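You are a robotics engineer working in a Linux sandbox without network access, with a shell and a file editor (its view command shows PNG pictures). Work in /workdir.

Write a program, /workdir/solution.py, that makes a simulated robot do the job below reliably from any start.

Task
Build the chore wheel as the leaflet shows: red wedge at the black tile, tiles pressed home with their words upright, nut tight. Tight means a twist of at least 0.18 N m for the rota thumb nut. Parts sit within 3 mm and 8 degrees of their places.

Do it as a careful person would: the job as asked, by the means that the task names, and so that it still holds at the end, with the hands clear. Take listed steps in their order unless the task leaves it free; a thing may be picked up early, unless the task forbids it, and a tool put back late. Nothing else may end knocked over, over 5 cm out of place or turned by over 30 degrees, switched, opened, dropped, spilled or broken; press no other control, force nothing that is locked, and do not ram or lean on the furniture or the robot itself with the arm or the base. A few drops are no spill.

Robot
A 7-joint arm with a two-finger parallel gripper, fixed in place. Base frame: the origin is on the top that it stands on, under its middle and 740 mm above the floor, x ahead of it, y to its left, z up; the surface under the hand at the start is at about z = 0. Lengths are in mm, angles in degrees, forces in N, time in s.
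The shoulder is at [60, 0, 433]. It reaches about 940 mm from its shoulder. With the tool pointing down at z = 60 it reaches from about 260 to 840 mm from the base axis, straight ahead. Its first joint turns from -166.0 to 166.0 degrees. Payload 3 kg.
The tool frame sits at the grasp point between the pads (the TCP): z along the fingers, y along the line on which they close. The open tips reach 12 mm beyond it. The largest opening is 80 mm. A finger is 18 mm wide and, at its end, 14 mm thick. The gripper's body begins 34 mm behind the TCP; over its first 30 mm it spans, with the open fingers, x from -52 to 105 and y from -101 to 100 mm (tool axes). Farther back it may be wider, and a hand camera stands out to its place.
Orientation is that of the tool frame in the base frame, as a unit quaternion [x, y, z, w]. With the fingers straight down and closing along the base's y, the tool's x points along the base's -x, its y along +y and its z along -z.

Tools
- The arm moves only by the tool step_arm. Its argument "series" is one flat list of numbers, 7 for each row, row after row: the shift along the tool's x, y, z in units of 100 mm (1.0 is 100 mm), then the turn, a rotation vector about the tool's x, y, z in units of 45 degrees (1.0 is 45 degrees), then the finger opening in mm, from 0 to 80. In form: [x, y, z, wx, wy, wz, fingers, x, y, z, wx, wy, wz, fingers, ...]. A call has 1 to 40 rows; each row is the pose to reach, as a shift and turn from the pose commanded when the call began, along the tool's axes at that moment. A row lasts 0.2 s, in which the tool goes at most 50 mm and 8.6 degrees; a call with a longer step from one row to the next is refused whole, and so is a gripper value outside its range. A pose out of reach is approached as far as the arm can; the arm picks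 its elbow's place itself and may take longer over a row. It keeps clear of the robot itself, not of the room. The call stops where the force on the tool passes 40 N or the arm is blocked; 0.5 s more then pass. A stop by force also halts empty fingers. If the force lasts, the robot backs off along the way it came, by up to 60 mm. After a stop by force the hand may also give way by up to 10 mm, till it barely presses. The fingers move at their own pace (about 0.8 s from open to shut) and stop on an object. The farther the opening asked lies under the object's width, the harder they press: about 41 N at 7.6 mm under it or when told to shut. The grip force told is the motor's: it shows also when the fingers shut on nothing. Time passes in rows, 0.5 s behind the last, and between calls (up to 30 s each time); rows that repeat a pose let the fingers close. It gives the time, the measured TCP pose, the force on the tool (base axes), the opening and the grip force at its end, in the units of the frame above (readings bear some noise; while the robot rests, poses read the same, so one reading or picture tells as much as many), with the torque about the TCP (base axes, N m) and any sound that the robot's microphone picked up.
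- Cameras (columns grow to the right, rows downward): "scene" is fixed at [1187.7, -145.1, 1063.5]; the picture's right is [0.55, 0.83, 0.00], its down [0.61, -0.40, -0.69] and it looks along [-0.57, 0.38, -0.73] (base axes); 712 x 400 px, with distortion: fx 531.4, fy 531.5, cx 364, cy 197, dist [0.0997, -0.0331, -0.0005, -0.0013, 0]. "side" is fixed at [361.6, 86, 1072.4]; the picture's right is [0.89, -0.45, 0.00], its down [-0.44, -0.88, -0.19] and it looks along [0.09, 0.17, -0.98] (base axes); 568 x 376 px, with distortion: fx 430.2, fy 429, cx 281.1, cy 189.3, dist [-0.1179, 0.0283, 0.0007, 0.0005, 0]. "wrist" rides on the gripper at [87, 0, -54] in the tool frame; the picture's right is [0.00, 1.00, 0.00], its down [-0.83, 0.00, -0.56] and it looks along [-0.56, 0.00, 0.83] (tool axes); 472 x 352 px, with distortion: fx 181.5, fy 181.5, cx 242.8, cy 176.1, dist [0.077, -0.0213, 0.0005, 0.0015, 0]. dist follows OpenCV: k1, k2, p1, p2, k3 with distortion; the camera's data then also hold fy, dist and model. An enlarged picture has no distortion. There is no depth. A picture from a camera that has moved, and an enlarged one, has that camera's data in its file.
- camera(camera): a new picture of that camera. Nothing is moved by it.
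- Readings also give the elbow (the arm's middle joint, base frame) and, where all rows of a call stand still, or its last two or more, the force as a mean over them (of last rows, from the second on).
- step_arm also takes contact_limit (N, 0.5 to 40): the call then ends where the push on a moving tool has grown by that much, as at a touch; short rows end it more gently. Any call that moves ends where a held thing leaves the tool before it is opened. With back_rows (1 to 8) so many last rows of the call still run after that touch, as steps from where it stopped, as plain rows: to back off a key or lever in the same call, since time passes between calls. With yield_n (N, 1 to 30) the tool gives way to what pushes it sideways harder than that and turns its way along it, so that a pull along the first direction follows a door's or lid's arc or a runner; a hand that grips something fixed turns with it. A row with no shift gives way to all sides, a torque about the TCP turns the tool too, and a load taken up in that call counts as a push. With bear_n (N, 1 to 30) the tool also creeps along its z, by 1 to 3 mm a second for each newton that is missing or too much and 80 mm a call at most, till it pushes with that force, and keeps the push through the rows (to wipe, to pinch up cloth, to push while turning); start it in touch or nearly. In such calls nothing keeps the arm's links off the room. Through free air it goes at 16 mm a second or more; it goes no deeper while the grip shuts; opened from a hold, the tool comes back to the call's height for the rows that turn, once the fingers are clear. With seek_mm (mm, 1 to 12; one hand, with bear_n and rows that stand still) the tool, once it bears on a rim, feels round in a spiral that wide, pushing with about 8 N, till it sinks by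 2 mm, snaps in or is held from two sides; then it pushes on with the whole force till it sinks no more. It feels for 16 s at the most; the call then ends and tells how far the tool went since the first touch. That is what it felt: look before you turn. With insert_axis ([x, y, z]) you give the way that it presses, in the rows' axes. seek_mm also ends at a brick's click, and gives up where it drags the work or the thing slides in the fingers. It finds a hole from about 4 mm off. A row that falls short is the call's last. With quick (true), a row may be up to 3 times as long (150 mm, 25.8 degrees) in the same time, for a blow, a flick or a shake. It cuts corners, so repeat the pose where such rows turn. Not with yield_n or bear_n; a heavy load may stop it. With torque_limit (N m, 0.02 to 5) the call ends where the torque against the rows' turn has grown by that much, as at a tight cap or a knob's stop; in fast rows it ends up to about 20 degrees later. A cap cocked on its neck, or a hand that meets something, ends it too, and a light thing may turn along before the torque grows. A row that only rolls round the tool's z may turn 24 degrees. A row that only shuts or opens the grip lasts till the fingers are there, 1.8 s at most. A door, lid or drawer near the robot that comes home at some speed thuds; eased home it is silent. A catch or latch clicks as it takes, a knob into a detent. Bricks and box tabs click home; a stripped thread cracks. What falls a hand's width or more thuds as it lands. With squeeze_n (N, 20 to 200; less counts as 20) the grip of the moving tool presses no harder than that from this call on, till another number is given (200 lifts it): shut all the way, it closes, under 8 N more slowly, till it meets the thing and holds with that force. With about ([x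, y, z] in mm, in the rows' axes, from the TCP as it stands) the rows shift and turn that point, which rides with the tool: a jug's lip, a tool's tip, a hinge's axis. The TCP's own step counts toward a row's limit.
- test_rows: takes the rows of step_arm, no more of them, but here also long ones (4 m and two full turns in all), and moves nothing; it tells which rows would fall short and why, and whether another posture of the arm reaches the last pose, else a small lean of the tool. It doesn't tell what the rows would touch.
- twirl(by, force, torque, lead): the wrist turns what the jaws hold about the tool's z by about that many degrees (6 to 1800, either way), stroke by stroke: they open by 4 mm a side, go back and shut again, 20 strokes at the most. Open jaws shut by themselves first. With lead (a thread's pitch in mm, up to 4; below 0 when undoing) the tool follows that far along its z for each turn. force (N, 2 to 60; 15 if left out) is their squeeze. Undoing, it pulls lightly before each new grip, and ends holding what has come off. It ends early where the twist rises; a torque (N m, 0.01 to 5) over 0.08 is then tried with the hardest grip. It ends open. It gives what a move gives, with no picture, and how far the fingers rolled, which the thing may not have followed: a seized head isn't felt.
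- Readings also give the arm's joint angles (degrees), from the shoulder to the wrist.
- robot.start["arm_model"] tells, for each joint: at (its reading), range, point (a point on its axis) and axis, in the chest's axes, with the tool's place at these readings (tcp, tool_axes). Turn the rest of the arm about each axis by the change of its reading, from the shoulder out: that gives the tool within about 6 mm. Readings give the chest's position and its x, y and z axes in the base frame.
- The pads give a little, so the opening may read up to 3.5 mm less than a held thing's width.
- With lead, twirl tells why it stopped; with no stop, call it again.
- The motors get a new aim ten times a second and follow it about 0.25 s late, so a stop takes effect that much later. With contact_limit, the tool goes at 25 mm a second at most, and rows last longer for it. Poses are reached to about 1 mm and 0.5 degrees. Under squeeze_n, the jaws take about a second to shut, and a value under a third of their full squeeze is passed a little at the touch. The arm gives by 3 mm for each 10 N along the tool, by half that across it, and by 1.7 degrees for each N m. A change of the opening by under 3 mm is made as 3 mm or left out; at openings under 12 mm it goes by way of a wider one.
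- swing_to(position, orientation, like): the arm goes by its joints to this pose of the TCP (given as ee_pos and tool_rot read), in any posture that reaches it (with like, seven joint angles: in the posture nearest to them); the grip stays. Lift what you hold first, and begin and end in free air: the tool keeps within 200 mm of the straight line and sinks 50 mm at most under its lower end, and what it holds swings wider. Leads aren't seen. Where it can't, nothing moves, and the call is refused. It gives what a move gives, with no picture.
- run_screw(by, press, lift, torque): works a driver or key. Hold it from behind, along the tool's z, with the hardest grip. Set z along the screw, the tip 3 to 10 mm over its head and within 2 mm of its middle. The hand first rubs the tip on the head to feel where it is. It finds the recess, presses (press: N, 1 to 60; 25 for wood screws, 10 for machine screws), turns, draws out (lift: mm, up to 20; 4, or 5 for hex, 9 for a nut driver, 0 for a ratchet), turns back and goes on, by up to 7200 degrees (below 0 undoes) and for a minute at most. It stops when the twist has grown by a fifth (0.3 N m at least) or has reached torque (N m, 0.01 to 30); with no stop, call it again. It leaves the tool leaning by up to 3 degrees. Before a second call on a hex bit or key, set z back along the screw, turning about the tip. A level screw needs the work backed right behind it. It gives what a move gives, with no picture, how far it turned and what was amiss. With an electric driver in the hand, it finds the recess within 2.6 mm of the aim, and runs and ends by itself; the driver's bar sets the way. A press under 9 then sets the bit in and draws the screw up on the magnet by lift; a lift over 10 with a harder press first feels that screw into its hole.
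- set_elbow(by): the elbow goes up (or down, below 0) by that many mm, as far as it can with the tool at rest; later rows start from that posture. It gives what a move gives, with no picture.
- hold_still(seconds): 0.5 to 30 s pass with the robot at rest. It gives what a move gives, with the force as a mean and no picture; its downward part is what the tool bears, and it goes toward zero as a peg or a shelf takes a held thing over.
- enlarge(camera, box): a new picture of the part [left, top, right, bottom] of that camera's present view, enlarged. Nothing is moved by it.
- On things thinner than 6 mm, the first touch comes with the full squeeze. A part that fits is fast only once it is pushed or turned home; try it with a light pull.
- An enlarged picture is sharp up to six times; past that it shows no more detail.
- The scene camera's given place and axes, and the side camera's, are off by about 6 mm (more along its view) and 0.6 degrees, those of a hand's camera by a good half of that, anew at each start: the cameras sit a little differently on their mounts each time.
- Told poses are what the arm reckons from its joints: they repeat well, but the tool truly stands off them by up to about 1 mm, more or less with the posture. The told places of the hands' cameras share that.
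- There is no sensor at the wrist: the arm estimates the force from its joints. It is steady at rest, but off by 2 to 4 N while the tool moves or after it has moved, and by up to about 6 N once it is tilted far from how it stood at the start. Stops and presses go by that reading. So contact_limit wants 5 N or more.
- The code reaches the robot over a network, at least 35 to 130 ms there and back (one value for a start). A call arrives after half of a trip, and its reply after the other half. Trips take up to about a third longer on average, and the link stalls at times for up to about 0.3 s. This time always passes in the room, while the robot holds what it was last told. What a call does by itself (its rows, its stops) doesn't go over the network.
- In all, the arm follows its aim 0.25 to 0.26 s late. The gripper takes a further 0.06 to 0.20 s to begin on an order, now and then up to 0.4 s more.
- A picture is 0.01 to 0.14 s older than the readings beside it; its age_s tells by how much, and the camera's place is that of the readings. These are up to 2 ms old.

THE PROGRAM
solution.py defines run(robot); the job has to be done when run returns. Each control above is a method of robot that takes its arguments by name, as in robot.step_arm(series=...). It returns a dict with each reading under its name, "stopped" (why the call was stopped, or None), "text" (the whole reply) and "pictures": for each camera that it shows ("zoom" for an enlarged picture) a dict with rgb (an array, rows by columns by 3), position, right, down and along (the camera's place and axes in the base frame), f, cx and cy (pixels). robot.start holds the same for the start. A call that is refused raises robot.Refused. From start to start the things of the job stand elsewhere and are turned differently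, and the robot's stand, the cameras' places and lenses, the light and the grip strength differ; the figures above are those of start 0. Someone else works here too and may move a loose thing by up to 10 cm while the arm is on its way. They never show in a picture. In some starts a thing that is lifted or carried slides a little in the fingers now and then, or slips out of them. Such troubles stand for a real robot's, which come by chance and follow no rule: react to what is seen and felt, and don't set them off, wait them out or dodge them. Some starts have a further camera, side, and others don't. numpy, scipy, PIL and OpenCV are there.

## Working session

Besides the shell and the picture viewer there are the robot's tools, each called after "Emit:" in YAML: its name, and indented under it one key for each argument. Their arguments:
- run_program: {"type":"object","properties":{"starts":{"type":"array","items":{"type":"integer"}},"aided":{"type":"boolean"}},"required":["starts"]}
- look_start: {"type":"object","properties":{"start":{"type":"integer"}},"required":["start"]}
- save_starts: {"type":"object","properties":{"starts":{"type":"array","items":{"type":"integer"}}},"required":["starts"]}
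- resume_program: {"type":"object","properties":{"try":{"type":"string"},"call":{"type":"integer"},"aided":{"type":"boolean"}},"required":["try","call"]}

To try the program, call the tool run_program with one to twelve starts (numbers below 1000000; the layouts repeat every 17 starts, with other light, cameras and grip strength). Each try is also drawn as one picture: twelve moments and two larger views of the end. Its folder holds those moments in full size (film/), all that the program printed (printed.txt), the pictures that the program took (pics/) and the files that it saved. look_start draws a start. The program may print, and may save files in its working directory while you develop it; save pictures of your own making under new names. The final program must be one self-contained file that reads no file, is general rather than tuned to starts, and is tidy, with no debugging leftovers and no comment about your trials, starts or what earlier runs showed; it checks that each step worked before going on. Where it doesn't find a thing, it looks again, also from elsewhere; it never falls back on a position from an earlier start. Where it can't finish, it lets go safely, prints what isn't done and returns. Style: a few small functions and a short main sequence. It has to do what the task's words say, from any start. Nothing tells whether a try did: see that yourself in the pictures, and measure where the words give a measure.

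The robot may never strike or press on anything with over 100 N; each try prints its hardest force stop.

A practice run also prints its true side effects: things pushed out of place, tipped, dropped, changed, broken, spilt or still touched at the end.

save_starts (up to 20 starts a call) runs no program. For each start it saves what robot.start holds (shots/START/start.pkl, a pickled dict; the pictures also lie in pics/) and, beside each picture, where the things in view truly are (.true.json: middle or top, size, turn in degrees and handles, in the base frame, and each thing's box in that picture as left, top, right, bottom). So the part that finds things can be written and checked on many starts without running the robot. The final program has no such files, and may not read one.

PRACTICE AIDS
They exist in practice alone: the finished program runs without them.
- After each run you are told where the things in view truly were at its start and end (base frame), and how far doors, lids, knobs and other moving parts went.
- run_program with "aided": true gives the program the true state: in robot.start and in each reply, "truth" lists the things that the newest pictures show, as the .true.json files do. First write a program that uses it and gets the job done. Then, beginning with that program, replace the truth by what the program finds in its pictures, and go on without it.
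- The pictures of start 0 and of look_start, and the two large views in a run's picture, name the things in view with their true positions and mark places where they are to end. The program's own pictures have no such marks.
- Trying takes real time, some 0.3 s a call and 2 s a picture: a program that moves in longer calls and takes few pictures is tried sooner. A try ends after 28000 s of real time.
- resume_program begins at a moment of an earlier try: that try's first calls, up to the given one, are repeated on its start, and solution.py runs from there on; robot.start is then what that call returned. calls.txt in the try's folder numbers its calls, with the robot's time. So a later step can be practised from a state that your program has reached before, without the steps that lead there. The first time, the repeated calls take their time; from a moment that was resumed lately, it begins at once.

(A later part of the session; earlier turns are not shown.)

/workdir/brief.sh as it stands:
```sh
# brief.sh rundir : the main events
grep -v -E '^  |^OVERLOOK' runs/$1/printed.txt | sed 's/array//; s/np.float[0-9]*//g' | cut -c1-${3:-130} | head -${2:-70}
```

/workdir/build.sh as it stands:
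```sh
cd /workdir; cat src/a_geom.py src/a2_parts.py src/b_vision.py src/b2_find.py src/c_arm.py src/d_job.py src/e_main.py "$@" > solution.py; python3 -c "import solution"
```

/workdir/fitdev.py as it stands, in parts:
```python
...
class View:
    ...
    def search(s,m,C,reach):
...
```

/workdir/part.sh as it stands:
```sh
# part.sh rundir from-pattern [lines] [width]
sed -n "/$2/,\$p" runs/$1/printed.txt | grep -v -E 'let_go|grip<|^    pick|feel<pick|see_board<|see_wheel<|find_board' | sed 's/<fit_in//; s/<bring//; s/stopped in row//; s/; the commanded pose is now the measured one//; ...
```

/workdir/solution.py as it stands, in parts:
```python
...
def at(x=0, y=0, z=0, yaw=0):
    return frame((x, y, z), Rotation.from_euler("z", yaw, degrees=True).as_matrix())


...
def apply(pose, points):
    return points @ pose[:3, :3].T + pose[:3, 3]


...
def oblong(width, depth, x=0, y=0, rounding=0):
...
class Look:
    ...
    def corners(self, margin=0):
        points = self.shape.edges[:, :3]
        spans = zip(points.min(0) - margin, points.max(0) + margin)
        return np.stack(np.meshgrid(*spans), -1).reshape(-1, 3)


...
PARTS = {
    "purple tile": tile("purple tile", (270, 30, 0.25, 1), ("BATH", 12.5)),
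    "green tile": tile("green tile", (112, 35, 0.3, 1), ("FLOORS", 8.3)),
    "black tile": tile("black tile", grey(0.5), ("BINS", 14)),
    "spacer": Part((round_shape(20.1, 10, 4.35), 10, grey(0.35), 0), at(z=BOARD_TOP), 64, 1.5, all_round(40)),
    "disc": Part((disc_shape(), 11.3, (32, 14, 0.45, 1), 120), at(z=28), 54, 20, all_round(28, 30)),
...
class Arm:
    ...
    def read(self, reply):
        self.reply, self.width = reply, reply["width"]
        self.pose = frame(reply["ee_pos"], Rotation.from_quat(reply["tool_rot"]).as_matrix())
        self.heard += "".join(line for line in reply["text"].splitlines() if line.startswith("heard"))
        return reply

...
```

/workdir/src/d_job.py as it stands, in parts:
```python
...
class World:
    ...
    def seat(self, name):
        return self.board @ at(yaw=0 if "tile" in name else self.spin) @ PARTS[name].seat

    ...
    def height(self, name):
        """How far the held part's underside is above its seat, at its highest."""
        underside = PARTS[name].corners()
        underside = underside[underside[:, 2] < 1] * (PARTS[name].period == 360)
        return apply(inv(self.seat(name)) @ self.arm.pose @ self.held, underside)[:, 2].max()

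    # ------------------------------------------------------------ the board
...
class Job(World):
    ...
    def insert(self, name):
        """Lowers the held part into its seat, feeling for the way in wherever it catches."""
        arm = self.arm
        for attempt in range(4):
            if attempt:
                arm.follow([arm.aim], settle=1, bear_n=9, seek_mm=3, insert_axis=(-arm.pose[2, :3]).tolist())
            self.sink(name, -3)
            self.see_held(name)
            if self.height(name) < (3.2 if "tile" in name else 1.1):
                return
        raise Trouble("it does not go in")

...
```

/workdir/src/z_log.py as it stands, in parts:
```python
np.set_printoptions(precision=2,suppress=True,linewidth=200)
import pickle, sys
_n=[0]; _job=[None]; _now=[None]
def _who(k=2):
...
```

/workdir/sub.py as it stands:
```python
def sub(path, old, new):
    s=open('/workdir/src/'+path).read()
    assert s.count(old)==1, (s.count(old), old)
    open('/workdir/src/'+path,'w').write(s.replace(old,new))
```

```bash
cd /workdir && sh brief.sh 033_start36 40 120; grep -E 'shows_seated' runs/033_start36/printed.txt | cut -c1-110 | head -14;  sed -n '/GRASP yellow/,/GRASP nut/p' runs/033_start36/printed.txt | grep -E 'sink|insert ' | cut -c1-200
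```

```text
417.1 80.0 0.0
NOT SEATED yellow wedge spin 4.5 t 426.3
SEATED red wedge spin 4.6 t 426.3
WEDGES False ['yellow wedge', 'nut']
SEEN yellow wedge (([424.65, 253.02,  38.04]), (-109.5), (1.3), (1.0))
SEATED cap spin 4.6 t 447.1
GRASP cap yaw 30 lean 33 43 [422.23  40.21  76.21  30.52] t 447.1
SEEN cap (([382.1 , 272.74,  45.43]), (1.6), (0.1), (1.0))
NOT SEATED yellow wedge spin 4.3 t 487.6
GRASP yellow wedge yaw -90 lean 0 13 [443.66  34.82  62.03 160.49] t 487.6
SEEN yellow wedge (([423.74, 252.53,  39.68]), (-109.4), (1.3), (1.0))
yellow wedge - it does not go in
BOARD [384.56 272.07   0.41] -3.87365942418938 spin 4.988217233931208
SEATED yellow wedge spin 2.9 t 594.5
WEDGES True ['cap', 'nut']
GRASP cap yaw 75 lean 0 43 [533.09  36.94  46.65  40.94] t 594.5
SEEN cap (([488.69, 320.37,  17.41]), (-32.7), (0.1), (1.0))
SEATED cap spin 3.0 t 631.3
WEDGES True ['nut']
SEEN nut (([105.59, 242.51,   3.84]), (-0.0), (0.0), (1.0))
GRASP nut yaw 75 lean 47 30 [246.76  79.35  22.09  75.  ] t 638.5
SEEN nut (([105.96, 242.6 ,   4.67]), (1.6), (0.0), (1.0))
GRASP nut yaw 120 lean 0 30 [534.23  36.71  34.4   40.98] t 669.0
SEEN nut (([487.99, 319.84,  17.68]), (-77.9), (0.1), (1.0))
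SEATED nut spin 2.9 t 875.2
SEATED nut spin 2.9 t 905.4
TIGHT [383.91 271.18   0.63] -3.8 spin 2.9
  [3] shows_seated<wedges_sit [-0.6   0.49  0.75  0.21 -0.03 -0.09] 0.97
  [4] shows_seated<wedges_sit [ 1.7  -1.27 -0.21  1.23  1.7  -0.69] 0.35
  [7] shows_seated<sits<wedges_sit [ 1.75 -2.36  3.15 -1.02 -3.24 -2.76] 0.43
  [10] shows_seated<sits<wedges_sit [ 1.69 -0.81 -0.43  0.26  4.11 -0.31] 0.38
  [11] shows_seated<wedges_sit [-0.99  0.74  4.17  3.71  2.58  0.05] 0.82
  [14] shows_seated<sits<wedges_sit [ 0.07  1.28 -0.44  0.52  0.21  1.1 ] 0.75
  [19] shows_seated<sits<take_off [-0.55 -0.34  0.1  -0.    0.02  0.62] 0.81
  [24] shows_seated<sits<is_home [-0.84 -0.77  2.93  2.74  3.12 -1.42] 0.4
  [27] shows_seated<sits<is_home [-0.74 -1.07  2.21  1.41  3.76 -0.53] 0.33
  [66] shows_seated<sits<is_home [ 0.78 -0.02  0.75  0.31  0.28  0.42] 0.86
  [69] shows_seated<wedges_sit [ 0.45  0.72  0.14 -0.05 -0.14 -0.28] 0.89
  [70] shows_seated<wedges_sit [-0.08  0.83  0.5   0.19 -0.13  0.7 ] 0.8
  [71] shows_seated<wedges_sit [ 0.65 -0.07  0.71  0.13  0.2   0.68] 0.86
  [84] shows_seated<sits<is_home [-0.39  0.29 -0.08  0.14 -0.62  0.35] 0.81
    feel<sink [ 0.12  1.45  3.53 -0.03  0.38 -0.16] F [0.3, 0.0, 3.2] w 12.8 j [146, 77, 24, -171] t 511.3 stopped in row 8: touch
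    feel<sink [-0.05  0.83  3.43 -0.11  0.71 -0.05] F [0.5, -0.2, 2.7] w 12.8 j [146, 77, 24, -172] t 512.7 stopped in row 4: touch
    feel<sink [ 3.95 -1.37  0.07 -5.06  1.22 -1.98] F [1.5, -0.5, 2.3] w 12.8 j [145, 78, 24, -170] t 523.8 stopped in row 4: touch
    feel<sink [ 1.67  1.39  0.74 -4.13  0.93 -3.08] F [0.8, -1.4, 0.9] w 12.5 j [144, 78, 25, -172] t 532.3 stopped in row 4: touch
    feel<sink [-0.06  2.76  0.98 -3.9   1.09 -2.13] F [1.9, 0.1, 2.0] w 12.5 j [144, 78, 26, -172] t 540.6 stopped in row 4: touch
    feel<sink [-1.12  0.69  3.62 -0.21  0.2  -0.15] F [0.6, -1.1, 3.4] w 12.8 j [1, -8, 4, -109] t 577.0 stopped in row 9: touch
    feel<sink [-0.09  0.25  3.63 -0.17  0.09 -0.04] F [0.5, -2.3, 1.9] w 12.8 j [1, -8, 4, -109] t 578.5 stopped in row 4: touch
    feel<sink [-0.17  0.25  3.43 -0.25 -0.06 -0.04] F [0.3, -2.6, 1.9] w 12.8 j [1, -8, 4, -109] t 579.9 stopped in row 4: touch
    feel<sink [ 0.74 -0.53  0.3  -1.65 -0.52 -0.23] F [-1.3, -0.9, 2.6] w 12.5 j [0, -9, 2, -107] t 589.1 stopped in row 4: touch
    feel<sink [ -0.47   0.48  -0.07   0.3   -0.15 -30.21] F [-0.2, -0.2, 0.8] w 42.3 j [-4, 33, 4, -29] t 624.5 stopped in row 20: touch
    feel<sink [ -0.42   0.5   -0.07   0.37  -0.24 -30.17] F [0.0, -0.1, 0.9] w 42.3 j [-4, 32, 4, -29] t 626.1 stopped in row 3: touch
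```

```bash
cd /workdir && sed -n '/GRASP yellow/,/SEATED yellow/p' runs/033_start36/printed.txt | grep -v -E 'let_go|grip<|^    pick|feel<pick' | sed 's/<fit_in//; s/<bring//; s/stopped in row//; s/; the commanded pose is now the measured one//; s/array//; s/np.float[0-9]*//g; s/ j \[[^]]*\]//' | cut -c1-210 | head -70
```

```text
GRASP yellow wedge yaw -90 lean 0 13 [443.66  34.82  62.03 160.49] t 487.6
  [28] recognise<pick [ 0.78 -0.66  1.65 -0.04  0.02  0.06] 0.85
SEEN yellow wedge (([423.74, 252.53,  39.68]), (-109.4), (1.3), (1.0))
  [29] pick [ 0.    0.17  0.2  -0.05  0.06  0.07] 0.82
  [30] see_board [-0.05  0.1  -0.1  -0.04  0.02  0.13] 0.84
  [31] see_wheel<see_board [ 0.12 -0.46  0.58 -0.01 -0.04 -0.25] 0.73
  [32] see_held [ 0.17  0.68 -0.1   0.33  0.14  0.01] 0.8
  [33] see_held [ 0.22  0.7  -0.17  0.39  0.22  0.08] 0.8
  [34] see_board<see_seat [ 0.01 -0.2   0.24  0.07  0.08 -0.08] 0.84
  [35] see_wheel<see_board<see_seat [ 0.04 -0.51  0.62  0.33  0.04  2.36] 0.77
    go [-0.11  0.35  9.33 -0.08  0.13 -0.05] F [-1.5, -1.3, 1.0] w 12.8 t 506.4 
    go [-0.11  0.35  9.23 -0.08  0.13 -0.05] F [-1.6, -0.6, 0.8] w 12.8 t 507.8 
    go [-0.11  0.35  9.33 -0.08  0.13 -0.05] F [-1.7, -0.6, 0.5] w 12.8 t 509.2 
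    feel<sink [ 0.12  1.45  3.53 -0.03  0.38 -0.16] F [0.3, 0.0, 3.2] w 12.8 t 511.3  8: touch
    feel<sink [-0.05  0.83  3.43 -0.11  0.71 -0.05] F [0.5, -0.2, 2.7] w 12.8 t 512.7  4: touch
  [36] see_held<insert [ 0.44  0.14  0.26 -0.31 -0.61  0.35] 0.5
  [37] see_held<insert [ 0.65  0.33  0.25  1.11 -5.61  0.39] 0.71
    insert [ 3.87 -1.87  0.47 -5.06  1.22 -1.87] F [2.3, -0.1, 1.2] w 12.8 t 522.5 the tool went since the first touch: [-3.0, -3.3, -2.8] |  2: it sank and bears again, or is held from two sides
    feel<sink [ 3.95 -1.37  0.07 -5.06  1.22 -1.98] F [1.5, -0.5, 2.3] w 12.8 t 523.8  4: touch
  [38] see_held<insert [ 0.4  -0.8  -0.69 -0.4   1.17  2.51] 0.66
  [39] see_held<insert [ 0.78 -0.21 -1.28  0.    1.77  3.6 ] 0.71
    insert [ 1.77  0.99  1.04 -4.13  0.94 -3.19] F [1.1, -2.4, 2.8] w 12.5 t 530.9 the tool went since the first touch: [2.1, 0.8, 0.3] |  2: it sank and bears again, or is held from two sides
    feel<sink [ 1.67  1.39  0.74 -4.13  0.93 -3.08] F [0.8, -1.4, 0.9] w 12.5 t 532.3  4: touch
  [40] see_held<insert [ 0.29  0.56 -0.33  0.26  0.58  0.  ] 0.72
  [41] see_held<insert [ 0.39  0.61 -0.48  0.31  0.78  0.06] 0.72
    insert [-0.01  2.68  0.98 -3.9   1.09 -2.13] F [0.4, -0.8, 1.9] w 12.5 t 539.3 the tool went since the first touch: [1.9, 1.5, 0.0] |  2: it sank and bears again, or is held from two sides
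    feel<sink [-0.06  2.76  0.98 -3.9   1.09 -2.13] F [1.9, 0.1, 2.0] w 12.5 t 540.6  4: touch
  [42] see_held<insert [-0.1   0.08 -0.17  0.37  0.14 -1.69] 0.71
  [43] see_held<insert [-0.05  0.04 -0.23  0.3   0.24 -1.91] 0.72
yellow wedge - it does not go in
    back_out<recover [-0.12  2.71  1.15 -3.8   1.41 -0.43] F [1.9, -0.2, 1.4] w 12.5 t 541.9 
    feel<back_out [ 0.23  2.78 63.95 -3.8   1.41 -0.43] F [0.9, -0.7, -0.5] w 12.5 t 545.1 
    unwind<recover [   0.91    3.74  108.45   -0.73    4.52 -117.81] F [-1.5, -2.7, -0.5] w 12.5 t 552.6 
OVERLOOK [382.28 272.08   0.  ] True t 557.1
  [44] find_board<recover [-0.22  2.61 -0.33  0.02 -0.04 -0.87] 0.73
  [45] see_wheel<find_board<recover [ 0.14  0.17  0.12  0.   -0.02 -7.54] 0.48
  [46] see_wheel<find_board<recover [ 0.07  0.28  0.1   0.   -0.02 -2.91] 0.5
  [47] see_wheel<find_board<recover [  0.09   0.25   0.08   0.01  -0.02 -10.18] 0.44
  [48] see_wheel<find_board<recover [-0.12  0.42  0.07  0.01  0.   13.54] 0.72
  [49] see_wheel<find_board<recover [-0.12  0.42  0.07  0.    0.   -1.41] 0.72
  [50] see_wheel<find_board<recover [ -0.12   0.42   0.07   0.     0.   -16.36] 0.71
  [51] see_wheel<find_board<recover [ 0.11  0.05  0.03  0.   -0.01 13.64] 0.5
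  [52] see_wheel<find_board<recover [ 0.12  0.06  0.04  0.   -0.01 -1.24] 0.5
  [53] see_wheel<find_board<recover [ 0.12  0.08  0.07 -0.01 -0.01  5.69] 0.49
BOARD [384.56 272.07   0.41] -3.87365942418938 spin 4.988217233931208
  [54] see_board [ 0.09 -0.82 -0.05  0.03 -0.   -0.2 ] 0.79
  [55] see_wheel<see_board [ 0.03  0.25  0.49 -0.   -0.06  0.34] 0.75
  [56] see_held [-0.28 -0.02  0.05 -0.08  1.38  0.51] 0.72
  [57] see_held [-1.29  0.12  1.33 -1.1   3.5   0.94] 0.81
  [58] see_board<see_seat [ 0.26  0.05  0.29  0.06 -0.02  0.2 ] 0.79
  [59] see_wheel<see_board<see_seat [ 0.05  0.2   0.42  0.22  0.   -3.14] 0.73
    go [-0.01 -0.26 10.02 -0.24  0.31 -0.15] F [-0.1, -0.8, 0.5] w 12.5 t 573.4 
    go [-0.06 -0.17  9.02 -0.24  0.31 -0.15] F [0.6, -1.1, 0.5] w 12.5 t 574.8 
    feel<sink [-1.12  0.69  3.62 -0.21  0.2  -0.15] F [0.6, -1.1, 3.4] w 12.8 t 577.0  9: touch
    feel<sink [-0.09  0.25  3.63 -0.17  0.09 -0.04] F [0.5, -2.3, 1.9] w 12.8 t 578.5  4: touch
    feel<sink [-0.17  0.25  3.43 -0.25 -0.06 -0.04] F [0.3, -2.6, 1.9] w 12.8 t 579.9  4: touch
  [60] see_held<insert [ 0.15 -0.08 -0.16 -1.02 -2.32 -0.76] 0.63
  [61] see_held<insert [ 0.34 -0.3   0.02 -1.43 -3.85 -1.3 ] 0.67
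    insert [ 0.82 -0.93  0.6  -1.68 -0.41 -0.23] F [-0.4, -1.5, 2.6] w 12.5 t 587.7 the tool went since the first touch: [-1.3, -0.5, -2.9] |  2: it sank and bears again, or is held from two sides
    feel<sink [ 0.74 -0.53  0.3  -1.65 -0.52 -0.23] F [-1.3, -0.9, 2.6] w 12.5 t 589.1  4: touch
  [62] see_held<insert [ 0.28  0.05  0.36  0.4   0.02 -1.33] 0.74
  [63] see_held<insert [-1.07  0.03  1.7   1.01 -1.82  0.06] 0.73
  [64] see_board<see_seat<sits [-0.15 -0.04 -0.61 -0.09  0.   -0.1 ] 0.85
  [65] see_wheel<see_board<see_seat [ 0.05  0.09  0.87  0.05 -0.05  0.74] 0.67
  [66] shows_seated<sits<is_home [ 0.78 -0.02  0.75  0.31  0.28  0.42] 0.86
SEATED yellow wedge spin 2.9 t 594.5
```

```bash
cd /workdir && df -h . | tail -1; du -sh runs; python3 - <<'E'
from sub import sub
sub('d_job.py','''        """How far the held part's underside is above its seat, at its highest."""
        underside = PARTS[name].corners()
        underside = underside[underside[:, 2] < 1] * (PARTS[name].period == 360)
        return apply(inv(self.seat(name)) @ self.arm.pose @ self.held, underside)[:, 2].max()
''','''        """How far the held part's underside is above its seat: under its handle, or at a tile's highest corner."""
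        points = oblong(56, 24) if "tile" in name else [PARTS[name].handle]
        return max((inv(self.seat(name)) @ self.arm.pose @ self.held @ at(*point))[2, 3] for point in points)
''')
sub('d_job.py','(3.2 if "tile" in name else 1.1)','(3.2 if "tile" in name else 1.2)')
s=open('src/z_log.py').read()
s=s.replace('print(','_log(').replace("import pickle, sys\n","""import pickle, sys, builtins
def _log(*a,file=None):
    builtins.print(*a,file=file or open('log.txt','a'))
def print(*a):
    builtins.print(*a); _log('!!',*a)
""")
open('src/z_log.py','w').write(s)
E
sed -i 's/printed.txt/log.txt/' brief.sh part.sh
cat > chk.py <<'E'
# chk.py rundir... : insert heights and events per part
import re,sys
for d in sys.argv[1:]:
    L=open(f'runs/{d}/log.txt').read().split('\n'); out=[]
    for l in L:
        if l.startswith('GRASP'):
            m=re.match(r'GRASP (.*) yaw (\S+) lean (\S+)',l); out.append(f'| {m.group(1)[:3]}{m.group(1)[-2:]}/{m.group(3)}')
        m=re.match(r'\s+(feel<sink|insert)\S* \[([^\]]*)\]',l)
        if m:
            v=[float(x) for x in m.group(2).split()]
            s=('S' if m.group(1)=='insert' else '')+f'{v[2]:.1f}'
            if not(out and s[0]!='S' and re.match(r'-?\d',out[-1]) and abs(float(out[-1])-v[2])<0.5): out.append(s)
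        m=re.search(r'fingers rolled: (\d+)',l)
        if m: out.append('tw'+m.group(1)+('R' if 'rose' in l else ''))
        if l.startswith('!!'): out.append('<<'+l[3:40]+'>>')
        if l.startswith(('NOT SEATED','NOT SEEN')): out.append('['+l[:16]+']')
        if l.startswith('TIGHT'): out.append('spin '+l.split()[-1])
    print(d,' '.join(out))
E
sh build.sh src/z_log.py; python3 -c "import ast;ast.parse(open('/workdir/solution.py').read())"
```

```text
/dev/vda        252G  3.9G   78G   5% /
2.5G	runs
```

Emit:
run_program:
  starts: [52,54,56,57,58,59]

```text
start 52: the program ran to its end; ended at 912 s after 557 calls; force stops 1, the hardest at 40 N; side effects: none; picture: runs/034_start52/film.png
truly, at the start (base frame, mm): rota board middle [304.0, 305.0, 41.0], turned 1.0 degrees; nylon spacer middle [76.0, 242.0, 9.0], turned -179.0 degrees; rota disc middle [6.0, 368.0, 23.0], turned 1.0 degrees; hub cap middle [-59.0, 239.0, 17.0], turned -179.0 degrees; red room wedge middle [535.0, 239.0, 17.0], turned 0.0 degrees; yellow room wedge middle [535.0, 401.0, 17.0], turned 0.0 degrees; blue room wedge middle [535.0, 320.0, 17.0], turned 0.0 degrees; rota thumb nut middle [9.0, 241.0, 12.0], turned -179.0 degrees; black bins tile middle [645.0, 234.0, 13.0], turned 90.0 degrees; green floors tile middle [645.0, 406.0, 13.0], turned 90.0 degrees; purple bath tile middle [645.0, 320.0, 13.0], turned 90.0 degrees; grey piece tray middle [575.0, 320.0, 6.0], turned 0.0 degrees
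truly, at the end (base frame, mm): rota board middle [306.0, 302.0, 41.0], turned 1.0 degrees; nylon spacer middle [306.0, 283.0, 23.0], turned 107.0 degrees; rota disc middle [306.0, 282.0, 47.0], turned 1.0 degrees; hub cap middle [306.0, 282.0, 59.0], turned 158.0 degrees; red room wedge middle [305.0, 322.0, 46.0], turned 0.0 degrees; yellow room wedge middle [341.0, 263.0, 46.0], turned -119.0 degrees; blue room wedge middle [272.0, 261.0, 46.0], turned 121.0 degrees; rota thumb nut middle [271.0, 162.0, 15.0], turned -179.0 degrees; black bins tile middle [305.0, 379.0, 27.0], turned 1.0 degrees; green floors tile middle [401.0, 214.0, 27.0], turned 1.0 degrees; purple bath tile middle [213.0, 211.0, 27.0], turned 1.0 degrees; grey piece tray middle [575.0, 320.0, 6.0], turned 0.0 degrees; grey disc tray middle [7.0, 323.0, 6.0], turned 1.0 degrees; chore wheel leaflet middle [352.0, 612.0, 133.0], turned 2.0 degrees
cap - there is no way to take hold of it
nut - it does not sit in its place
nut - it is not where it was
nut - the arm fell short
nut - the arm fell short
nut - the arm fell short
nut - the arm fell short
nut - the arm fell short
Not done (gave up): nut

start 54: the program ran to its end; ended at 727 s after 367 calls; force stops 0; side effects: none; picture: runs/034_start54/film.png
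truly, at the start (base frame, mm): rota board middle [325.0, 289.0, 41.0], turned -1.0 degrees; nylon spacer middle [123.0, 238.0, 9.0], turned 180.0 degrees; rota disc middle [55.0, 365.0, 23.0], turned 0.0 degrees; hub cap middle [-13.0, 238.0, 17.0], turned 180.0 degrees; red room wedge middle [577.0, 234.0, 17.0], turned -6.0 degrees; yellow room wedge middle [594.0, 396.0, 17.0], turned -6.0 degrees; blue room wedge middle [585.0, 315.0, 17.0], turned -6.0 degrees; rota thumb nut middle [55.0, 238.0, 12.0], turned 180.0 degrees; black bins tile middle [686.0, 218.0, 13.0], turned 84.0 degrees; green floors tile middle [703.0, 389.0, 13.0], turned 84.0 degrees; purple bath tile middle [695.0, 303.0, 13.0], turned 84.0 degrees
truly, at the end (base frame, mm): rota board middle [324.0, 289.0, 41.0], turned -2.0 degrees; nylon spacer middle [323.0, 268.0, 23.0], turned 104.0 degrees; rota disc middle [323.0, 268.0, 47.0], turned -1.0 degrees; hub cap middle [323.0, 268.0, 58.0], turned 119.0 degrees; red room wedge middle [323.0, 309.0, 46.0], turned -1.0 degrees; yellow room wedge middle [357.0, 248.0, 46.0], turned -121.0 degrees; blue room wedge middle [288.0, 249.0, 46.0], turned 119.0 degrees; rota thumb nut middle [323.0, 269.0, 79.0], turned -74.0 degrees; black bins tile middle [326.0, 366.0, 27.0], turned -2.0 degrees; green floors tile middle [415.0, 196.0, 27.0], turned -2.0 degrees; purple bath tile middle [227.0, 201.0, 27.0], turned -2.0 degrees; grey disc tray middle [55.0, 320.0, 6.0], turned 0.0 degrees; chore wheel leaflet middle [388.0, 603.0, 133.0], turned -1.0 degrees; grey piece tray middle [625.0, 310.0, 6.0], turned -6.0 degrees; blue network plug middle [668.0, 496.0, 7.0], turned -157.0 degrees
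cap - there is no way to take hold of it
The chore wheel is built and its nut is tight.

start 56: the program ran to its end; ended at 779 s after 385 calls; force stops 0; side effects: none; picture: runs/034_start56/film.png
truly, at the start (base frame, mm): rota board middle [376.0, 334.0, 41.0], turned 0.0 degrees; nylon spacer middle [173.0, 238.0, 9.0], turned 180.0 degrees; rota disc middle [105.0, 365.0, 23.0], turned 0.0 degrees; hub cap middle [37.0, 238.0, 17.0], turned 180.0 degrees; red room wedge middle [631.0, 241.0, 17.0], turned -1.0 degrees; yellow room wedge middle [634.0, 403.0, 17.0], turned -1.0 degrees; blue room wedge middle [632.0, 322.0, 17.0], turned -1.0 degrees; rota thumb nut middle [105.0, 238.0, 12.0], turned 180.0 degrees; black bins tile middle [740.0, 233.0, 13.0], turned 89.0 degrees; green floors tile middle [744.0, 405.0, 13.0], turned 89.0 degrees; purple bath tile middle [742.0, 319.0, 13.0], turned 89.0 degrees; grey piece tray middle [672.0, 321.0, 6.0], turned -1.0 degrees; chore wheel leaflet middle [384.0, 601.0, 133.0], turned 3.0 degrees; blue network plug middle [718.0, 496.0, 7.0], turned -157.0 degrees; blue network plug middle [758.0, 496.0, 7.0], turned 29.0 degrees
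truly, at the end (base frame, mm): rota board middle [373.0, 331.0, 41.0], turned 0.0 degrees; nylon spacer middle [373.0, 312.0, 23.0], turned 89.0 degrees; rota disc middle [374.0, 312.0, 47.0], turned -1.0 degrees; hub cap middle [374.0, 312.0, 58.0], turned 111.0 degrees; red room wedge middle [375.0, 353.0, 46.0], turned -2.0 degrees; yellow room wedge middle [408.0, 291.0, 46.0], turned -120.0 degrees; blue room wedge middle [338.0, 293.0, 46.0], turned 119.0 degrees; rota thumb nut middle [373.0, 311.0, 79.0], turned 84.0 degrees; black bins tile middle [373.0, 408.0, 27.0], turned 0.0 degrees; green floors tile middle [467.0, 241.0, 27.0], turned 0.0 degrees; purple bath tile middle [279.0, 242.0, 27.0], turned 0.0 degrees; chore wheel leaflet middle [384.0, 601.0, 133.0], turned 3.0 degrees; grey disc tray middle [105.0, 320.0, 6.0], turned 0.0 degrees; grey piece tray middle [672.0, 321.0, 6.0], turned -1.0 degrees; blue network plug middle [718.0, 496.0, 7.0], turned -157.0 degrees
cap - the fingers missed it
The chore wheel is built and its nut is tight.

start 57: the program ran to its end; ended at 732 s after 379 calls; force stops 0; side effects: none; picture: runs/034_start57/film.png
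truly, at the start (base frame, mm): rota board middle [298.0, 303.0, 41.0], turned -3.0 degrees; nylon spacer middle [73.0, 238.0, 9.0], turned 180.0 degrees; rota disc middle [5.0, 365.0, 23.0], turned 0.0 degrees; hub cap middle [-63.0, 238.0, 17.0], turned -180.0 degrees; red room wedge middle [535.0, 239.0, 17.0], turned 0.0 degrees; yellow room wedge middle [535.0, 401.0, 17.0], turned 0.0 degrees; blue room wedge middle [535.0, 320.0, 17.0], turned 0.0 degrees; rota thumb nut middle [5.0, 238.0, 12.0], turned -180.0 degrees; black bins tile middle [645.0, 234.0, 13.0], turned 90.0 degrees; green floors tile middle [645.0, 406.0, 13.0], turned 90.0 degrees; purple bath tile middle [645.0, 320.0, 13.0], turned 90.0 degrees; chore wheel leaflet middle [304.0, 575.0, 133.0], turned 0.0 degrees; grey disc tray middle [5.0, 320.0, 6.0], turned 0.0 degrees; green t-shirt middle [-79.0, 588.0, 46.0], its own corners (two of the hem, then the upper outer ends) [[-36.0, 687.0, 2.0], [-55.0, 655.0, 2.0], [-119.0, 685.0, 31.0], [-105.0, 685.0, 4.0]], the middle of its top edge [-100.0, 530.0, 79.0], 12% lying open; hulled strawberry middle [450.0, 790.0, 187.0], turned 180.0 degrees
truly, at the end (base frame, mm): rota board middle [297.0, 301.0, 41.0], turned -3.0 degrees; nylon spacer middle [297.0, 281.0, 23.0], turned 87.0 degrees; rota disc middle [296.0, 281.0, 47.0], turned -2.0 degrees; hub cap middle [296.0, 282.0, 58.0], turned 132.0 degrees; red room wedge middle [297.0, 321.0, 46.0], turned -2.0 degrees; yellow room wedge middle [331.0, 260.0, 46.0], turned -122.0 degrees; blue room wedge middle [261.0, 262.0, 46.0], turned 118.0 degrees; rota thumb nut middle [296.0, 281.0, 79.0], turned 69.0 degrees; black bins tile middle [301.0, 378.0, 27.0], turned -3.0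 degrees; green floors tile middle [386.0, 206.0, 27.0], turned -3.0 degrees; purple bath tile middle [199.0, 216.0, 27.0], turned -3.0 degrees; chore wheel leaflet middle [304.0, 575.0, 133.0], turned 0.0 degrees; grey piece tray middle [575.0, 320.0, 6.0], turned 0.0 degrees; grey disc tray middle [5.0, 320.0, 6.0], turned 0.0 degrees; blue network plug middle [618.0, 497.0, 7.0], turned -157.0 degrees
cap - there is no way to take hold of it
The chore wheel is built and its nut is tight.

start 58: the program ran to its end; ended at 1020 s after 519 calls; force stops 0; side effects: none; picture: runs/034_start58/film.png
truly, at the start (base frame, mm): rota board middle [392.0, 300.0, 41.0], turned 1.0 degrees; nylon spacer middle [188.0, 241.0, 9.0], turned -180.0 degrees; rota disc middle [120.0, 368.0, 23.0], turned 0.0 degrees; hub cap middle [52.0, 240.0, 17.0], turned -180.0 degrees; red room wedge middle [626.0, 239.0, 17.0], turned 0.0 degrees; yellow room wedge middle [626.0, 401.0, 17.0], turned 0.0 degrees; blue room wedge middle [626.0, 320.0, 17.0], turned 0.0 degrees; rota thumb nut middle [120.0, 241.0, 12.0], turned -180.0 degrees; black bins tile middle [736.0, 234.0, 13.0], turned 90.0 degrees; green floors tile middle [736.0, 406.0, 13.0], turned 90.0 degrees; purple bath tile middle [736.0, 320.0, 13.0], turned 90.0 degrees; chore wheel leaflet middle [421.0, 580.0, 133.0], turned -2.0 degrees; grey piece tray middle [666.0, 320.0, 6.0], turned 0.0 degrees; blue network plug middle [718.0, 496.0, 7.0], turned -157.0 degrees
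truly, at the end (base frame, mm): rota board middle [389.0, 296.0, 41.0], turned 1.0 degrees; nylon spacer middle [389.0, 276.0, 23.0], turned 106.0 degrees; rota disc middle [389.0, 276.0, 47.0], turned 0.0 degrees; hub cap middle [390.0, 276.0, 58.0], turned 149.0 degrees; red room wedge middle [389.0, 316.0, 46.0], turned 0.0 degrees; yellow room wedge middle [424.0, 256.0, 46.0], turned -120.0 degrees; blue room wedge middle [354.0, 256.0, 46.0], turned 120.0 degrees; rota thumb nut middle [389.0, 276.0, 79.0], turned -70.0 degrees; black bins tile middle [388.0, 373.0, 27.0], turned 1.0 degrees; green floors tile middle [484.0, 207.0, 27.0], turned 1.0 degrees; purple bath tile middle [296.0, 205.0, 27.0], turned 1.0 degrees; chore wheel leaflet middle [421.0, 580.0, 133.0], turned -2.0 degrees; grey disc tray middle [120.0, 323.0, 6.0], turned 0.0 degrees; grey piece tray middle [666.0, 320.0, 6.0], turned 0.0 degrees; blue network plug middle [718.0, 496.0, 7.0], turned -157.0 degrees
yellow wedge - it does not go in
The chore wheel is built and its nut is tight.

start 59: the program ran to its end; ended at 1061 s after 527 calls; force stops 0; side effects: none; picture: runs/034_start59/film.png
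truly, at the start (base frame, mm): rota board middle [326.0, 316.0, 41.0], turned 2.0 degrees; nylon spacer middle [123.0, 238.0, 9.0], turned 180.0 degrees; rota disc middle [55.0, 365.0, 23.0], turned 0.0 degrees; hub cap middle [-13.0, 238.0, 17.0], turned -180.0 degrees; red room wedge middle [598.0, 231.0, 17.0], turned 6.0 degrees; yellow room wedge middle [580.0, 392.0, 17.0], turned 6.0 degrees; blue room wedge middle [589.0, 311.0, 17.0], turned 6.0 degrees; rota thumb nut middle [55.0, 238.0, 12.0], turned -180.0 degrees; black bins tile middle [708.0, 237.0, 13.0], turned 96.0 degrees; green floors tile middle [689.0, 408.0, 13.0], turned 96.0 degrees; purple bath tile middle [698.0, 323.0, 13.0], turned 96.0 degrees
truly, at the end (base frame, mm): rota board middle [330.0, 312.0, 41.0], turned 2.0 degrees; nylon spacer middle [331.0, 292.0, 23.0], turned 107.0 degrees; rota disc middle [331.0, 291.0, 47.0], turned 2.0 degrees; hub cap middle [331.0, 292.0, 58.0], turned 123.0 degrees; red room wedge middle [329.0, 331.0, 46.0], turned 2.0 degrees; yellow room wedge middle [366.0, 273.0, 46.0], turned -118.0 degrees; blue room wedge middle [297.0, 270.0, 46.0], turned 122.0 degrees; rota thumb nut middle [329.0, 284.0, 85.0], turned -48.0 degrees; black bins tile middle [327.0, 389.0, 27.0], turned 2.0 degrees; green floors tile middle [428.0, 226.0, 27.0], turned 2.0 degrees; purple bath tile middle [240.0, 218.0, 27.0], turned 2.0 degrees; chore wheel leaflet middle [366.0, 608.0, 133.0], turned 0.0 degrees; grey piece tray middle [629.0, 315.0, 6.0], turned 6.0 degrees; grey disc tray middle [55.0, 320.0, 6.0], turned 0.0 degrees; blue network plug middle [668.0, 497.0, 7.0], turned -157.0 degrees; blue network plug middle [708.0, 497.0, 7.0], turned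 29.0 degrees
nut - it does not sit in its place
nut - it was not found
nut - it is not where it was
nut - it is not where it was
nut - it is not where it was
nut - it is not where it was
nut - it is not where it was
Not done (gave up): nut
```

```bash
cd /workdir; python3 chk.py 034_start52 034_start54 034_start56 034_start57 034_start58 034_start59; sh part.sh 034_start52 "GRASP nut yaw [0-9-]* lean 0" 36 190
```

```text
034_start52 | purle/20 0.1 | grele/0 1.8 | blale/0 1.6 | spaer/42 49.4 S0.3 0.3 | dissc/20 0.8 0.0 | bluge/0 0.2 | yelge/0 0.0 | redge/0 0.6 <<cap - there is no way to take hold of>> | capap/47 1.7 S-0.0 -1.4 S-0.1 -0.2 [NOT SEATED yello] [NOT SEATED red w] | capap/0 | yelge/0 4.4 S-0.6 -0.6 | capap/0 19.8 0.1 | nutut/47 | nutut/0 10.0 tw330 [NOT SEATED nut s] <<nut - it does not sit in its place>> [NOT SEATED nut s] [NOT SEEN nut [27] [NOT SEEN nut [27] [NOT SEEN nut [26] [NOT SEEN nut [32] | nutut/0 [NOT SEEN nut [29] <<nut - it is not where it was>> [NOT SEEN nut [27] [NOT SEEN nut [27] [NOT SEEN nut [26] [NOT SEEN nut [32] [NOT SEEN nut [29] [NOT SEEN nut [27] | nutut/0 <<nut - the arm fell short>> | nutut/0 <<nut - the arm fell short>> | nutut/0 <<nut - the arm fell short>> | nutut/0 <<nut - the arm fell short>> | nutut/0 <<nut - the arm fell short>> <<Not done (gave up): nut>>
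034_start54 | purle/20 1.8 | grele/0 1.5 | blale/0 5.6 S0.2 0.2 | spaer/47 49.4 S-0.2 -0.2 | dissc/20 0.7 | bluge/0 0.5 | yelge/0 0.1 | redge/0 0.5 <<cap - there is no way to take hold of>> | capap/33 0.2 | nutut/47 | nutut/0 9.3 tw1050 tw900 tw313R tw2R spin 0.9 <<The chore wheel is built and its nut >>
034_start56 [NOT SEEN nut [10] | purle/0 1.7 | grele/20 1.4 | blale/0 1.9 | spaer/42 12.1 0.3 | dissc/0 0.9 -0.3 | bluge/0 5.2 4.4 S-1.5 -1.6 | yelge/0 3.1 S-1.6 -1.6 | redge/0 -0.3 | capap/47 <<cap - the fingers missed it>> | capap/33 0.3 | nutut/47 | nutut/0 6.0 tw1050 tw900 tw209R tw11R spin -1.4 <<The chore wheel is built and its nut >>
034_start57 [NOT SEEN nut [  ] | purle/33 2.3 | grele/0 1.8 | blale/0 4.8 1.6 | spaer/47 12.2 -0.1 | dissc/20 1.6 -0.0 | bluge/0 5.2 -0.3 | yelge/0 -0.2 | redge/0 0.5 <<cap - there is no way to take hold of>> | capap/47 20.2 1.6 S-0.1 -0.2 | nutut/47 | nutut/0 6.7 tw1050 tw900 tw208R tw18R spin 1.6 <<The chore wheel is built and its nut >>
034_start58 | purle/0 2.0 0.5 | grele/20 0.3 | blale/0 1.3 | spaer/42 49.5 -0.1 | dissc/0 0.9 -0.4 | bluge/0 4.8 0.6 | yelge/0 -0.1 | redge/0 0.3 | capap/33 11.4 10.0 9.1 2.3 S-3.1 -3.1 [NOT SEATED yello] | capap/0 [NOT SEATED yello] | yelge/0 4.1 S2.9 4.3 S4.4 4.0 S2.9 3.4 <<yellow wedge - it does not go in>> 0.1 [NOT SEATED red w] [NOT SEATED red w] | redge/0 -0.0 | capap/0 10.5 S0.6 0.2 | nutut/40 | nutut/0 9.4 tw1060 tw900 tw364R tw120 tw1R spin -0.7 <<The chore wheel is built and its nut >>
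034_start59 | purle/20 1.2 | grele/0 5.4 S1.9 2.0 | blale/0 1.4 | spaer/42 10.5 -0.4 | dissc/0 1.3 -0.2 | bluge/0 0.2 | yelge/0 0.2 | redge/0 -0.0 | capap/47 2.0 S0.4 0.3 | nutut/47 | nutut/0 7.9 tw1050 tw900 tw900 tw900 [NOT SEATED nut s] <<nut - it does not sit in its place>> [NOT SEATED nut s] [NOT SEEN nut [34] [NOT SEEN nut [34] [NOT SEEN nut [31] [NOT SEEN nut [34] [NOT SEEN nut [25] [NOT SEEN nut [32] [NOT SEEN nut [32] [NOT SEEN nut [34] [NOT SEEN nut [32] [NOT SEEN nut [32] [NOT SEEN nut [-7] [NOT SEEN nut [80] [NOT SEEN nut [49] <<nut - it was not found>> [NOT SEATED nut s] [NOT SEEN nut [34] [NOT SEEN nut [34] [NOT SEEN nut [23] [NOT SEEN nut [31] [NOT SEEN nut [34] [NOT SEEN nut [31] [NOT SEEN nut [32] [NOT SEEN nut [32] | nutut/0 [NOT SEEN nut [34] <<nut - it is not where it was>> [NOT SEEN nut [32] [NOT SEEN nut [33] [NOT SEEN nut [32] | nutut/0 [NOT SEEN nut [34] <<nut - it is not where it was>> [NOT SEEN nut [32] [NOT SEEN nut [32] [NOT SEEN nut [34] | nutut/0 [NOT SEEN nut [31] <<nut - it is not where it was>> [NOT SEEN nut [33] [NOT SEEN nut [32] [NOT SEEN nut [34] [NOT SEEN nut [31] [NOT SEEN nut [33] [NOT SEEN nut [28] [NOT SEEN nut [33] [NOT SEEN nut [31] [NOT SEEN nut [34] [NOT SEEN nut [33] [NOT SEEN nut [33] | nutut/0 [NOT SEEN nut [30] <<nut - it is not where it was>> [NOT SEEN nut [33] [NOT SEEN nut [33] [NOT SEEN nut [31] [NOT SEEN nut [34] [NOT SEEN nut [33] [NOT SEEN nut [28] [NOT SEEN nut [33] [NOT SEEN nut [34] [NOT SEEN nut [31] [NOT SEEN nut [33] [NOT SEEN nut [28] [NOT SEEN nut [33] | nutut/20 [NOT SEEN nut [34] <<nut - it is not where it was>> <<Not done (gave up): nut>>
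GRASP nut yaw 135 lean 0 30 [483.19  44.41  34.25  45.86] t 671.1
    go<travel [405.3 338.4 110. ] F [0.3, -0.1, 0.5] w 79.2 j [-33, 52, 24, -38] t 677.8 stops so far: 1, the hardest at 40 N
  [220] recognise<pick<screw_on [-0.22 -0.39 -1.44 -0.   -0.03 -0.63] 0.74
SEEN nut (([404.79, 338.27,  16.8 ]), (-89.8), (0.3), (1.0))
    go<pick [404.6 338.6  57.8] F [0.1, 0.6, 0.9] w 41.3 j [-25, 58, 20, -42] t 680.0 stops so far: 1, the hardest at 40 N
  [221] pick<screw_on [-0.05 -0.24  0.64 -0.02 -0.03 -0.2 ] 0.74
    go<travel [  0.09   0.1   29.26  -0.04  -0.31 -90.19] F [1.3, 1.0, -0.8] w 28.8 j [-28, 60, 13, -42] t 688.5 stops so far: 1, the hardest at 40 N
  [224] see_held<screw_on [-0.41  0.16  0.12 -0.55  0.07  0.01] 0.75
  [225] see_held<screw_on [-1.14  0.11  0.62 -0.57 -0.38 -0.72] 0.74
    go [ -0.38  -0.53  14.64   0.16   0.38 -90.34] F [0.6, 0.2, -0.6] w 28.8 j [-23, 66, 11, -47] t 691.4 stops so far: 1, the hardest at 40 N
    go [ -0.39  -0.63  14.44   0.16   0.38 -89.87] F [0.9, 0.6, -0.2] w 28.8 j [-23, 66, 11, -48] t 692.7 stops so far: 1, the hardest at 40 N
    feel<sink [ -0.89  -0.51  10.04   0.16   0.38 -89.72] F [-0.3, 0.2, 2.4] w 28.8 j [-22, 68, 10, -49] t 694.5 stops so far: 1, the hardest at 40 N |  6: touch
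    feel<sink [ -0.89  -0.51   9.94   0.16   0.38 -89.87] F [0.0, -0.4, 2.4] w 28.8 j [-22, 68, 10, -49] t 695.8 stops so far: 1, the hardest at 40 N |  3: touch
    twirl<run_down<screw_on [304.  281.4  95.6] F [0.7, 0.5, -0.2] w 0.0 j [0, 22, -1, -44] t 729.7 stops so far: 1, the hardest at 40 N | fingers rolled: 330.0 | strokes: 3 | stopped: the g
    go<unwind [304.  281.  164.4] F [1.1, -0.2, 0.5] w 0.0 j [-16, 12, 11, -36] t 731.8 stops so far: 1, the hardest at 40 N
    unwind<run_down<screw_on [304.1 281.3 164.7] F [1.2, -0.2, -0.3] w 0.0 j [16, -14, 12, 10] t 733.7 stops so far: 1, the hardest at 40 N
  [230] shows_seated<sits<is_home [-1.4  -0.89 -9.24 -1.79  1.84  0.21] 0.19
    go<travel [305.5 281.7 150.4] F [-0.1, 0.2, 0.1] w 0.0 j [29, -38, 12, -72] t 740.1 stops so far: 1, the hardest at 40 N
  [233] shows_seated<sits<is_home [  0.23  -0.47 -10.51  -2.18  -1.23   0.06] 0.24
NOT SEATED nut spin 0.0 t 740.1
!! nut - it does not sit in its place
    back_out<recover [305.6 281.7 150.5] F [-0.1, 0.2, 0.1] w 0.0 j [29, -38, 12, -72] t 741.9 stops so far: 1, the hardest at 40 N
    go<unwind [306.2 281.2 164.8] F [1.2, 0.7, 0.5] w 10.1 j [35, -31, 14, -78] t 744.9 stops so far: 1, the hardest at 40 N
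    unwind<recover [305.9 281.6 164.8] F [0.1, -0.3, -0.7] w 10.1 j [18, -14, 12, 10] t 747.7 stops so far: 1, the hardest at 40 N
    go<travel [351.5 332.2 300. ] F [0.7, -0.2, 0.8] w 10.1 j [23, -4, 74, 3] t 751.9 stops so far: 1, the hardest at 40 N
OVERLOOK [305.14 281.26   0.  ] True t 751.9
BOARD [305.81 281.77   0.52] 0.8564956960609059 spin 0.33549351819464357
    go<travel [305.7 281.1 149.8] F [-0.1, -0.3, 1.0] w 10.1 j [7, -10, 9, -92] t 762.8 stops so far: 1, the hardest at 40 N
  [246] shows_seated<sits<is_home [ 1.54 -0.69 -9.38 -1.23 -1.89  0.38] 0.24
    go<travel [306.  281.6 150.1] F [-0.5, 0.2, 1.0] w 10.1 j [-13, 20, 9, 5] t 770.0 stops so far: 1, the hardest at 40 N
  [249] shows_seated<sits<is_home [-0.24  0.64  6.06 -1.78  0.93  0.19] 0.19
NOT SEATED nut spin 0.4 t 770.0
  [252] shows_seated<wedges_sit [-0.37  0.8   0.56 -1.07  0.14 -0.41] 0.9
  [253] shows_seated<wedges_sit [-0.03  0.52 -0.29  0.75  0.69  0.12] 0.83
  [254] shows_seated<wedges_sit [-0.22  1.39 -0.5   1.68 -1.43 -1.57] 0.77
WEDGES True ['nut']
```

```bash
cd /workdir && sh part.sh 034_start59 "GRASP nut yaw [0-9-]* lean 0" 36 190
```

```text
GRASP nut yaw 135 lean 0 30 [508.89  43.64  34.01  47.3 ] t 462.7
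  [134] recognise<pick<screw_on [ 0.86 -0.39 -0.87 -0.02 -0.01  0.05] 0.79
SEEN nut (([427.89, 350.31,  17.14]), (-87.6), (0.1), (1.0))
  [135] pick<screw_on [-0.06 -0.14  0.23 -0.04 -0.03  0.12] 0.77
  [138] see_held<screw_on [-0.64 -0.13  0.3   0.11  0.18  0.22] 0.75
  [139] see_held<screw_on [-2.77  0.21  1.82  0.31 -1.22  3.53] 0.82
    go [  0.1   -0.59  13.64   0.06   0.33 -90.2 ] F [-1.0, -2.3, -1.0] w 28.8 j [12, -38, 8, 24] t 483.0 
    go [  0.18  -0.25  14.94   0.11   0.45 -89.69] F [-1.2, -1.9, -0.8] w 28.8 j [13, -38, 8, 24] t 484.4 
    go [  0.18  -0.25  14.74   0.11   0.45 -89.69] F [-1.4, -1.9, -0.7] w 28.8 j [13, -38, 8, 24] t 485.8 
    feel<sink [  0.57  -0.36   7.94   0.11   0.45 -89.69] F [-1.1, -2.6, 2.1] w 28.8 j [11, -39, 7, 25] t 488.1  7: touch
    feel<sink [ -0.23  -0.52   8.24   0.11   0.45 -89.69] F [-1.5, -2.2, 1.7] w 28.8 j [11, -39, 7, 25] t 489.4  2: touch
    twirl<run_down<screw_on [330.5 291.9  99.1] F [-0.7, -1.1, -0.4] w 44.6 j [-11, 43, 8, 114] t 554.7 fingers rolled: 1050.0 | strokes: 7
    twirl<run_down<screw_on [330.9 291.8  98.3] F [-0.6, -1.1, 0.3] w 44.6 j [-12, 47, 9, 112] t 616.7 fingers rolled: 900.0 | strokes: 6
    twirl<run_down<screw_on [331.2 291.8  98.2] F [1.2, 0.1, 0.2] w 44.8 j [-13, 48, 10, 113] t 679.5 fingers rolled: 900.0 | strokes: 6
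    twirl<run_down<screw_on [331.  291.2  98.5] F [0.5, -0.3, -2.0] w 44.6 j [-13, 48, 10, 114] t 741.8 fingers rolled: 900.0 | strokes: 6
    unwind<run_down<screw_on [331.1 291.3 164.6] F [-0.2, 0.5, -0.8] w 44.6 j [-9, 8, 14, -6] t 747.5 
  [144] shows_seated<sits<is_home [-0.96 -6.51 -2.81  4.34 -0.81 -2.21] 0.53
  [147] shows_seated<sits<is_home [ 1.58 -3.9  -7.3   2.45 -4.38 -0.09] 0.3
NOT SEATED nut spin -0.1 t 753.9
!! nut - it does not sit in its place
    back_out<recover [330.4 292.3 150.3] F [1.4, -0.8, -0.5] w 44.6 j [10, -14, 11, -89] t 755.8 
    unwind<recover [330.2 292.5 165.3] F [-0.4, -0.2, -2.1] w 44.6 j [-6, 6, 13, -4] t 760.4 
OVERLOOK [330.61 291.65   0.  ] True t 764.6
BOARD [330.61 291.57   0.59] 2.665925740347399 spin -0.14585539693610974
  [160] shows_seated<sits<is_home [ 1.6  -0.47  8.35  3.74 -2.41  0.  ] 0.25
  [163] shows_seated<sits<is_home [-0.45 -1.91  7.87  1.24  0.54 -0.31] 0.27
NOT SEATED nut spin -0.1 t 782.7
  [166] shows_seated<wedges_sit [-0.18  0.32  1.04 -1.19  0.21 -0.19] 0.89
  [167] shows_seated<wedges_sit [-0.05  0.75  0.06  1.35  0.5   0.45] 0.79
  [168] shows_seated<wedges_sit [ 0.3   0.44 -0.41  0.54 -1.39 -0.62] 0.8
WEDGES True ['nut']
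OVERLOOK [330.18 292.34   0.  ] True t 789.4
  [169] recognise<survey<find [-3.35 -2.82  0.58 -0.01 -0.    0.41] 0.49
  [170] recognise<survey<find [-3.53 -4.23  3.8   5.85 -2.68 -0.63] 0.56
NOT SEEN nut [345.18 385.34  38.  ]
OVERLOOK [330.18 292.34   0.  ] True t 794.9
```

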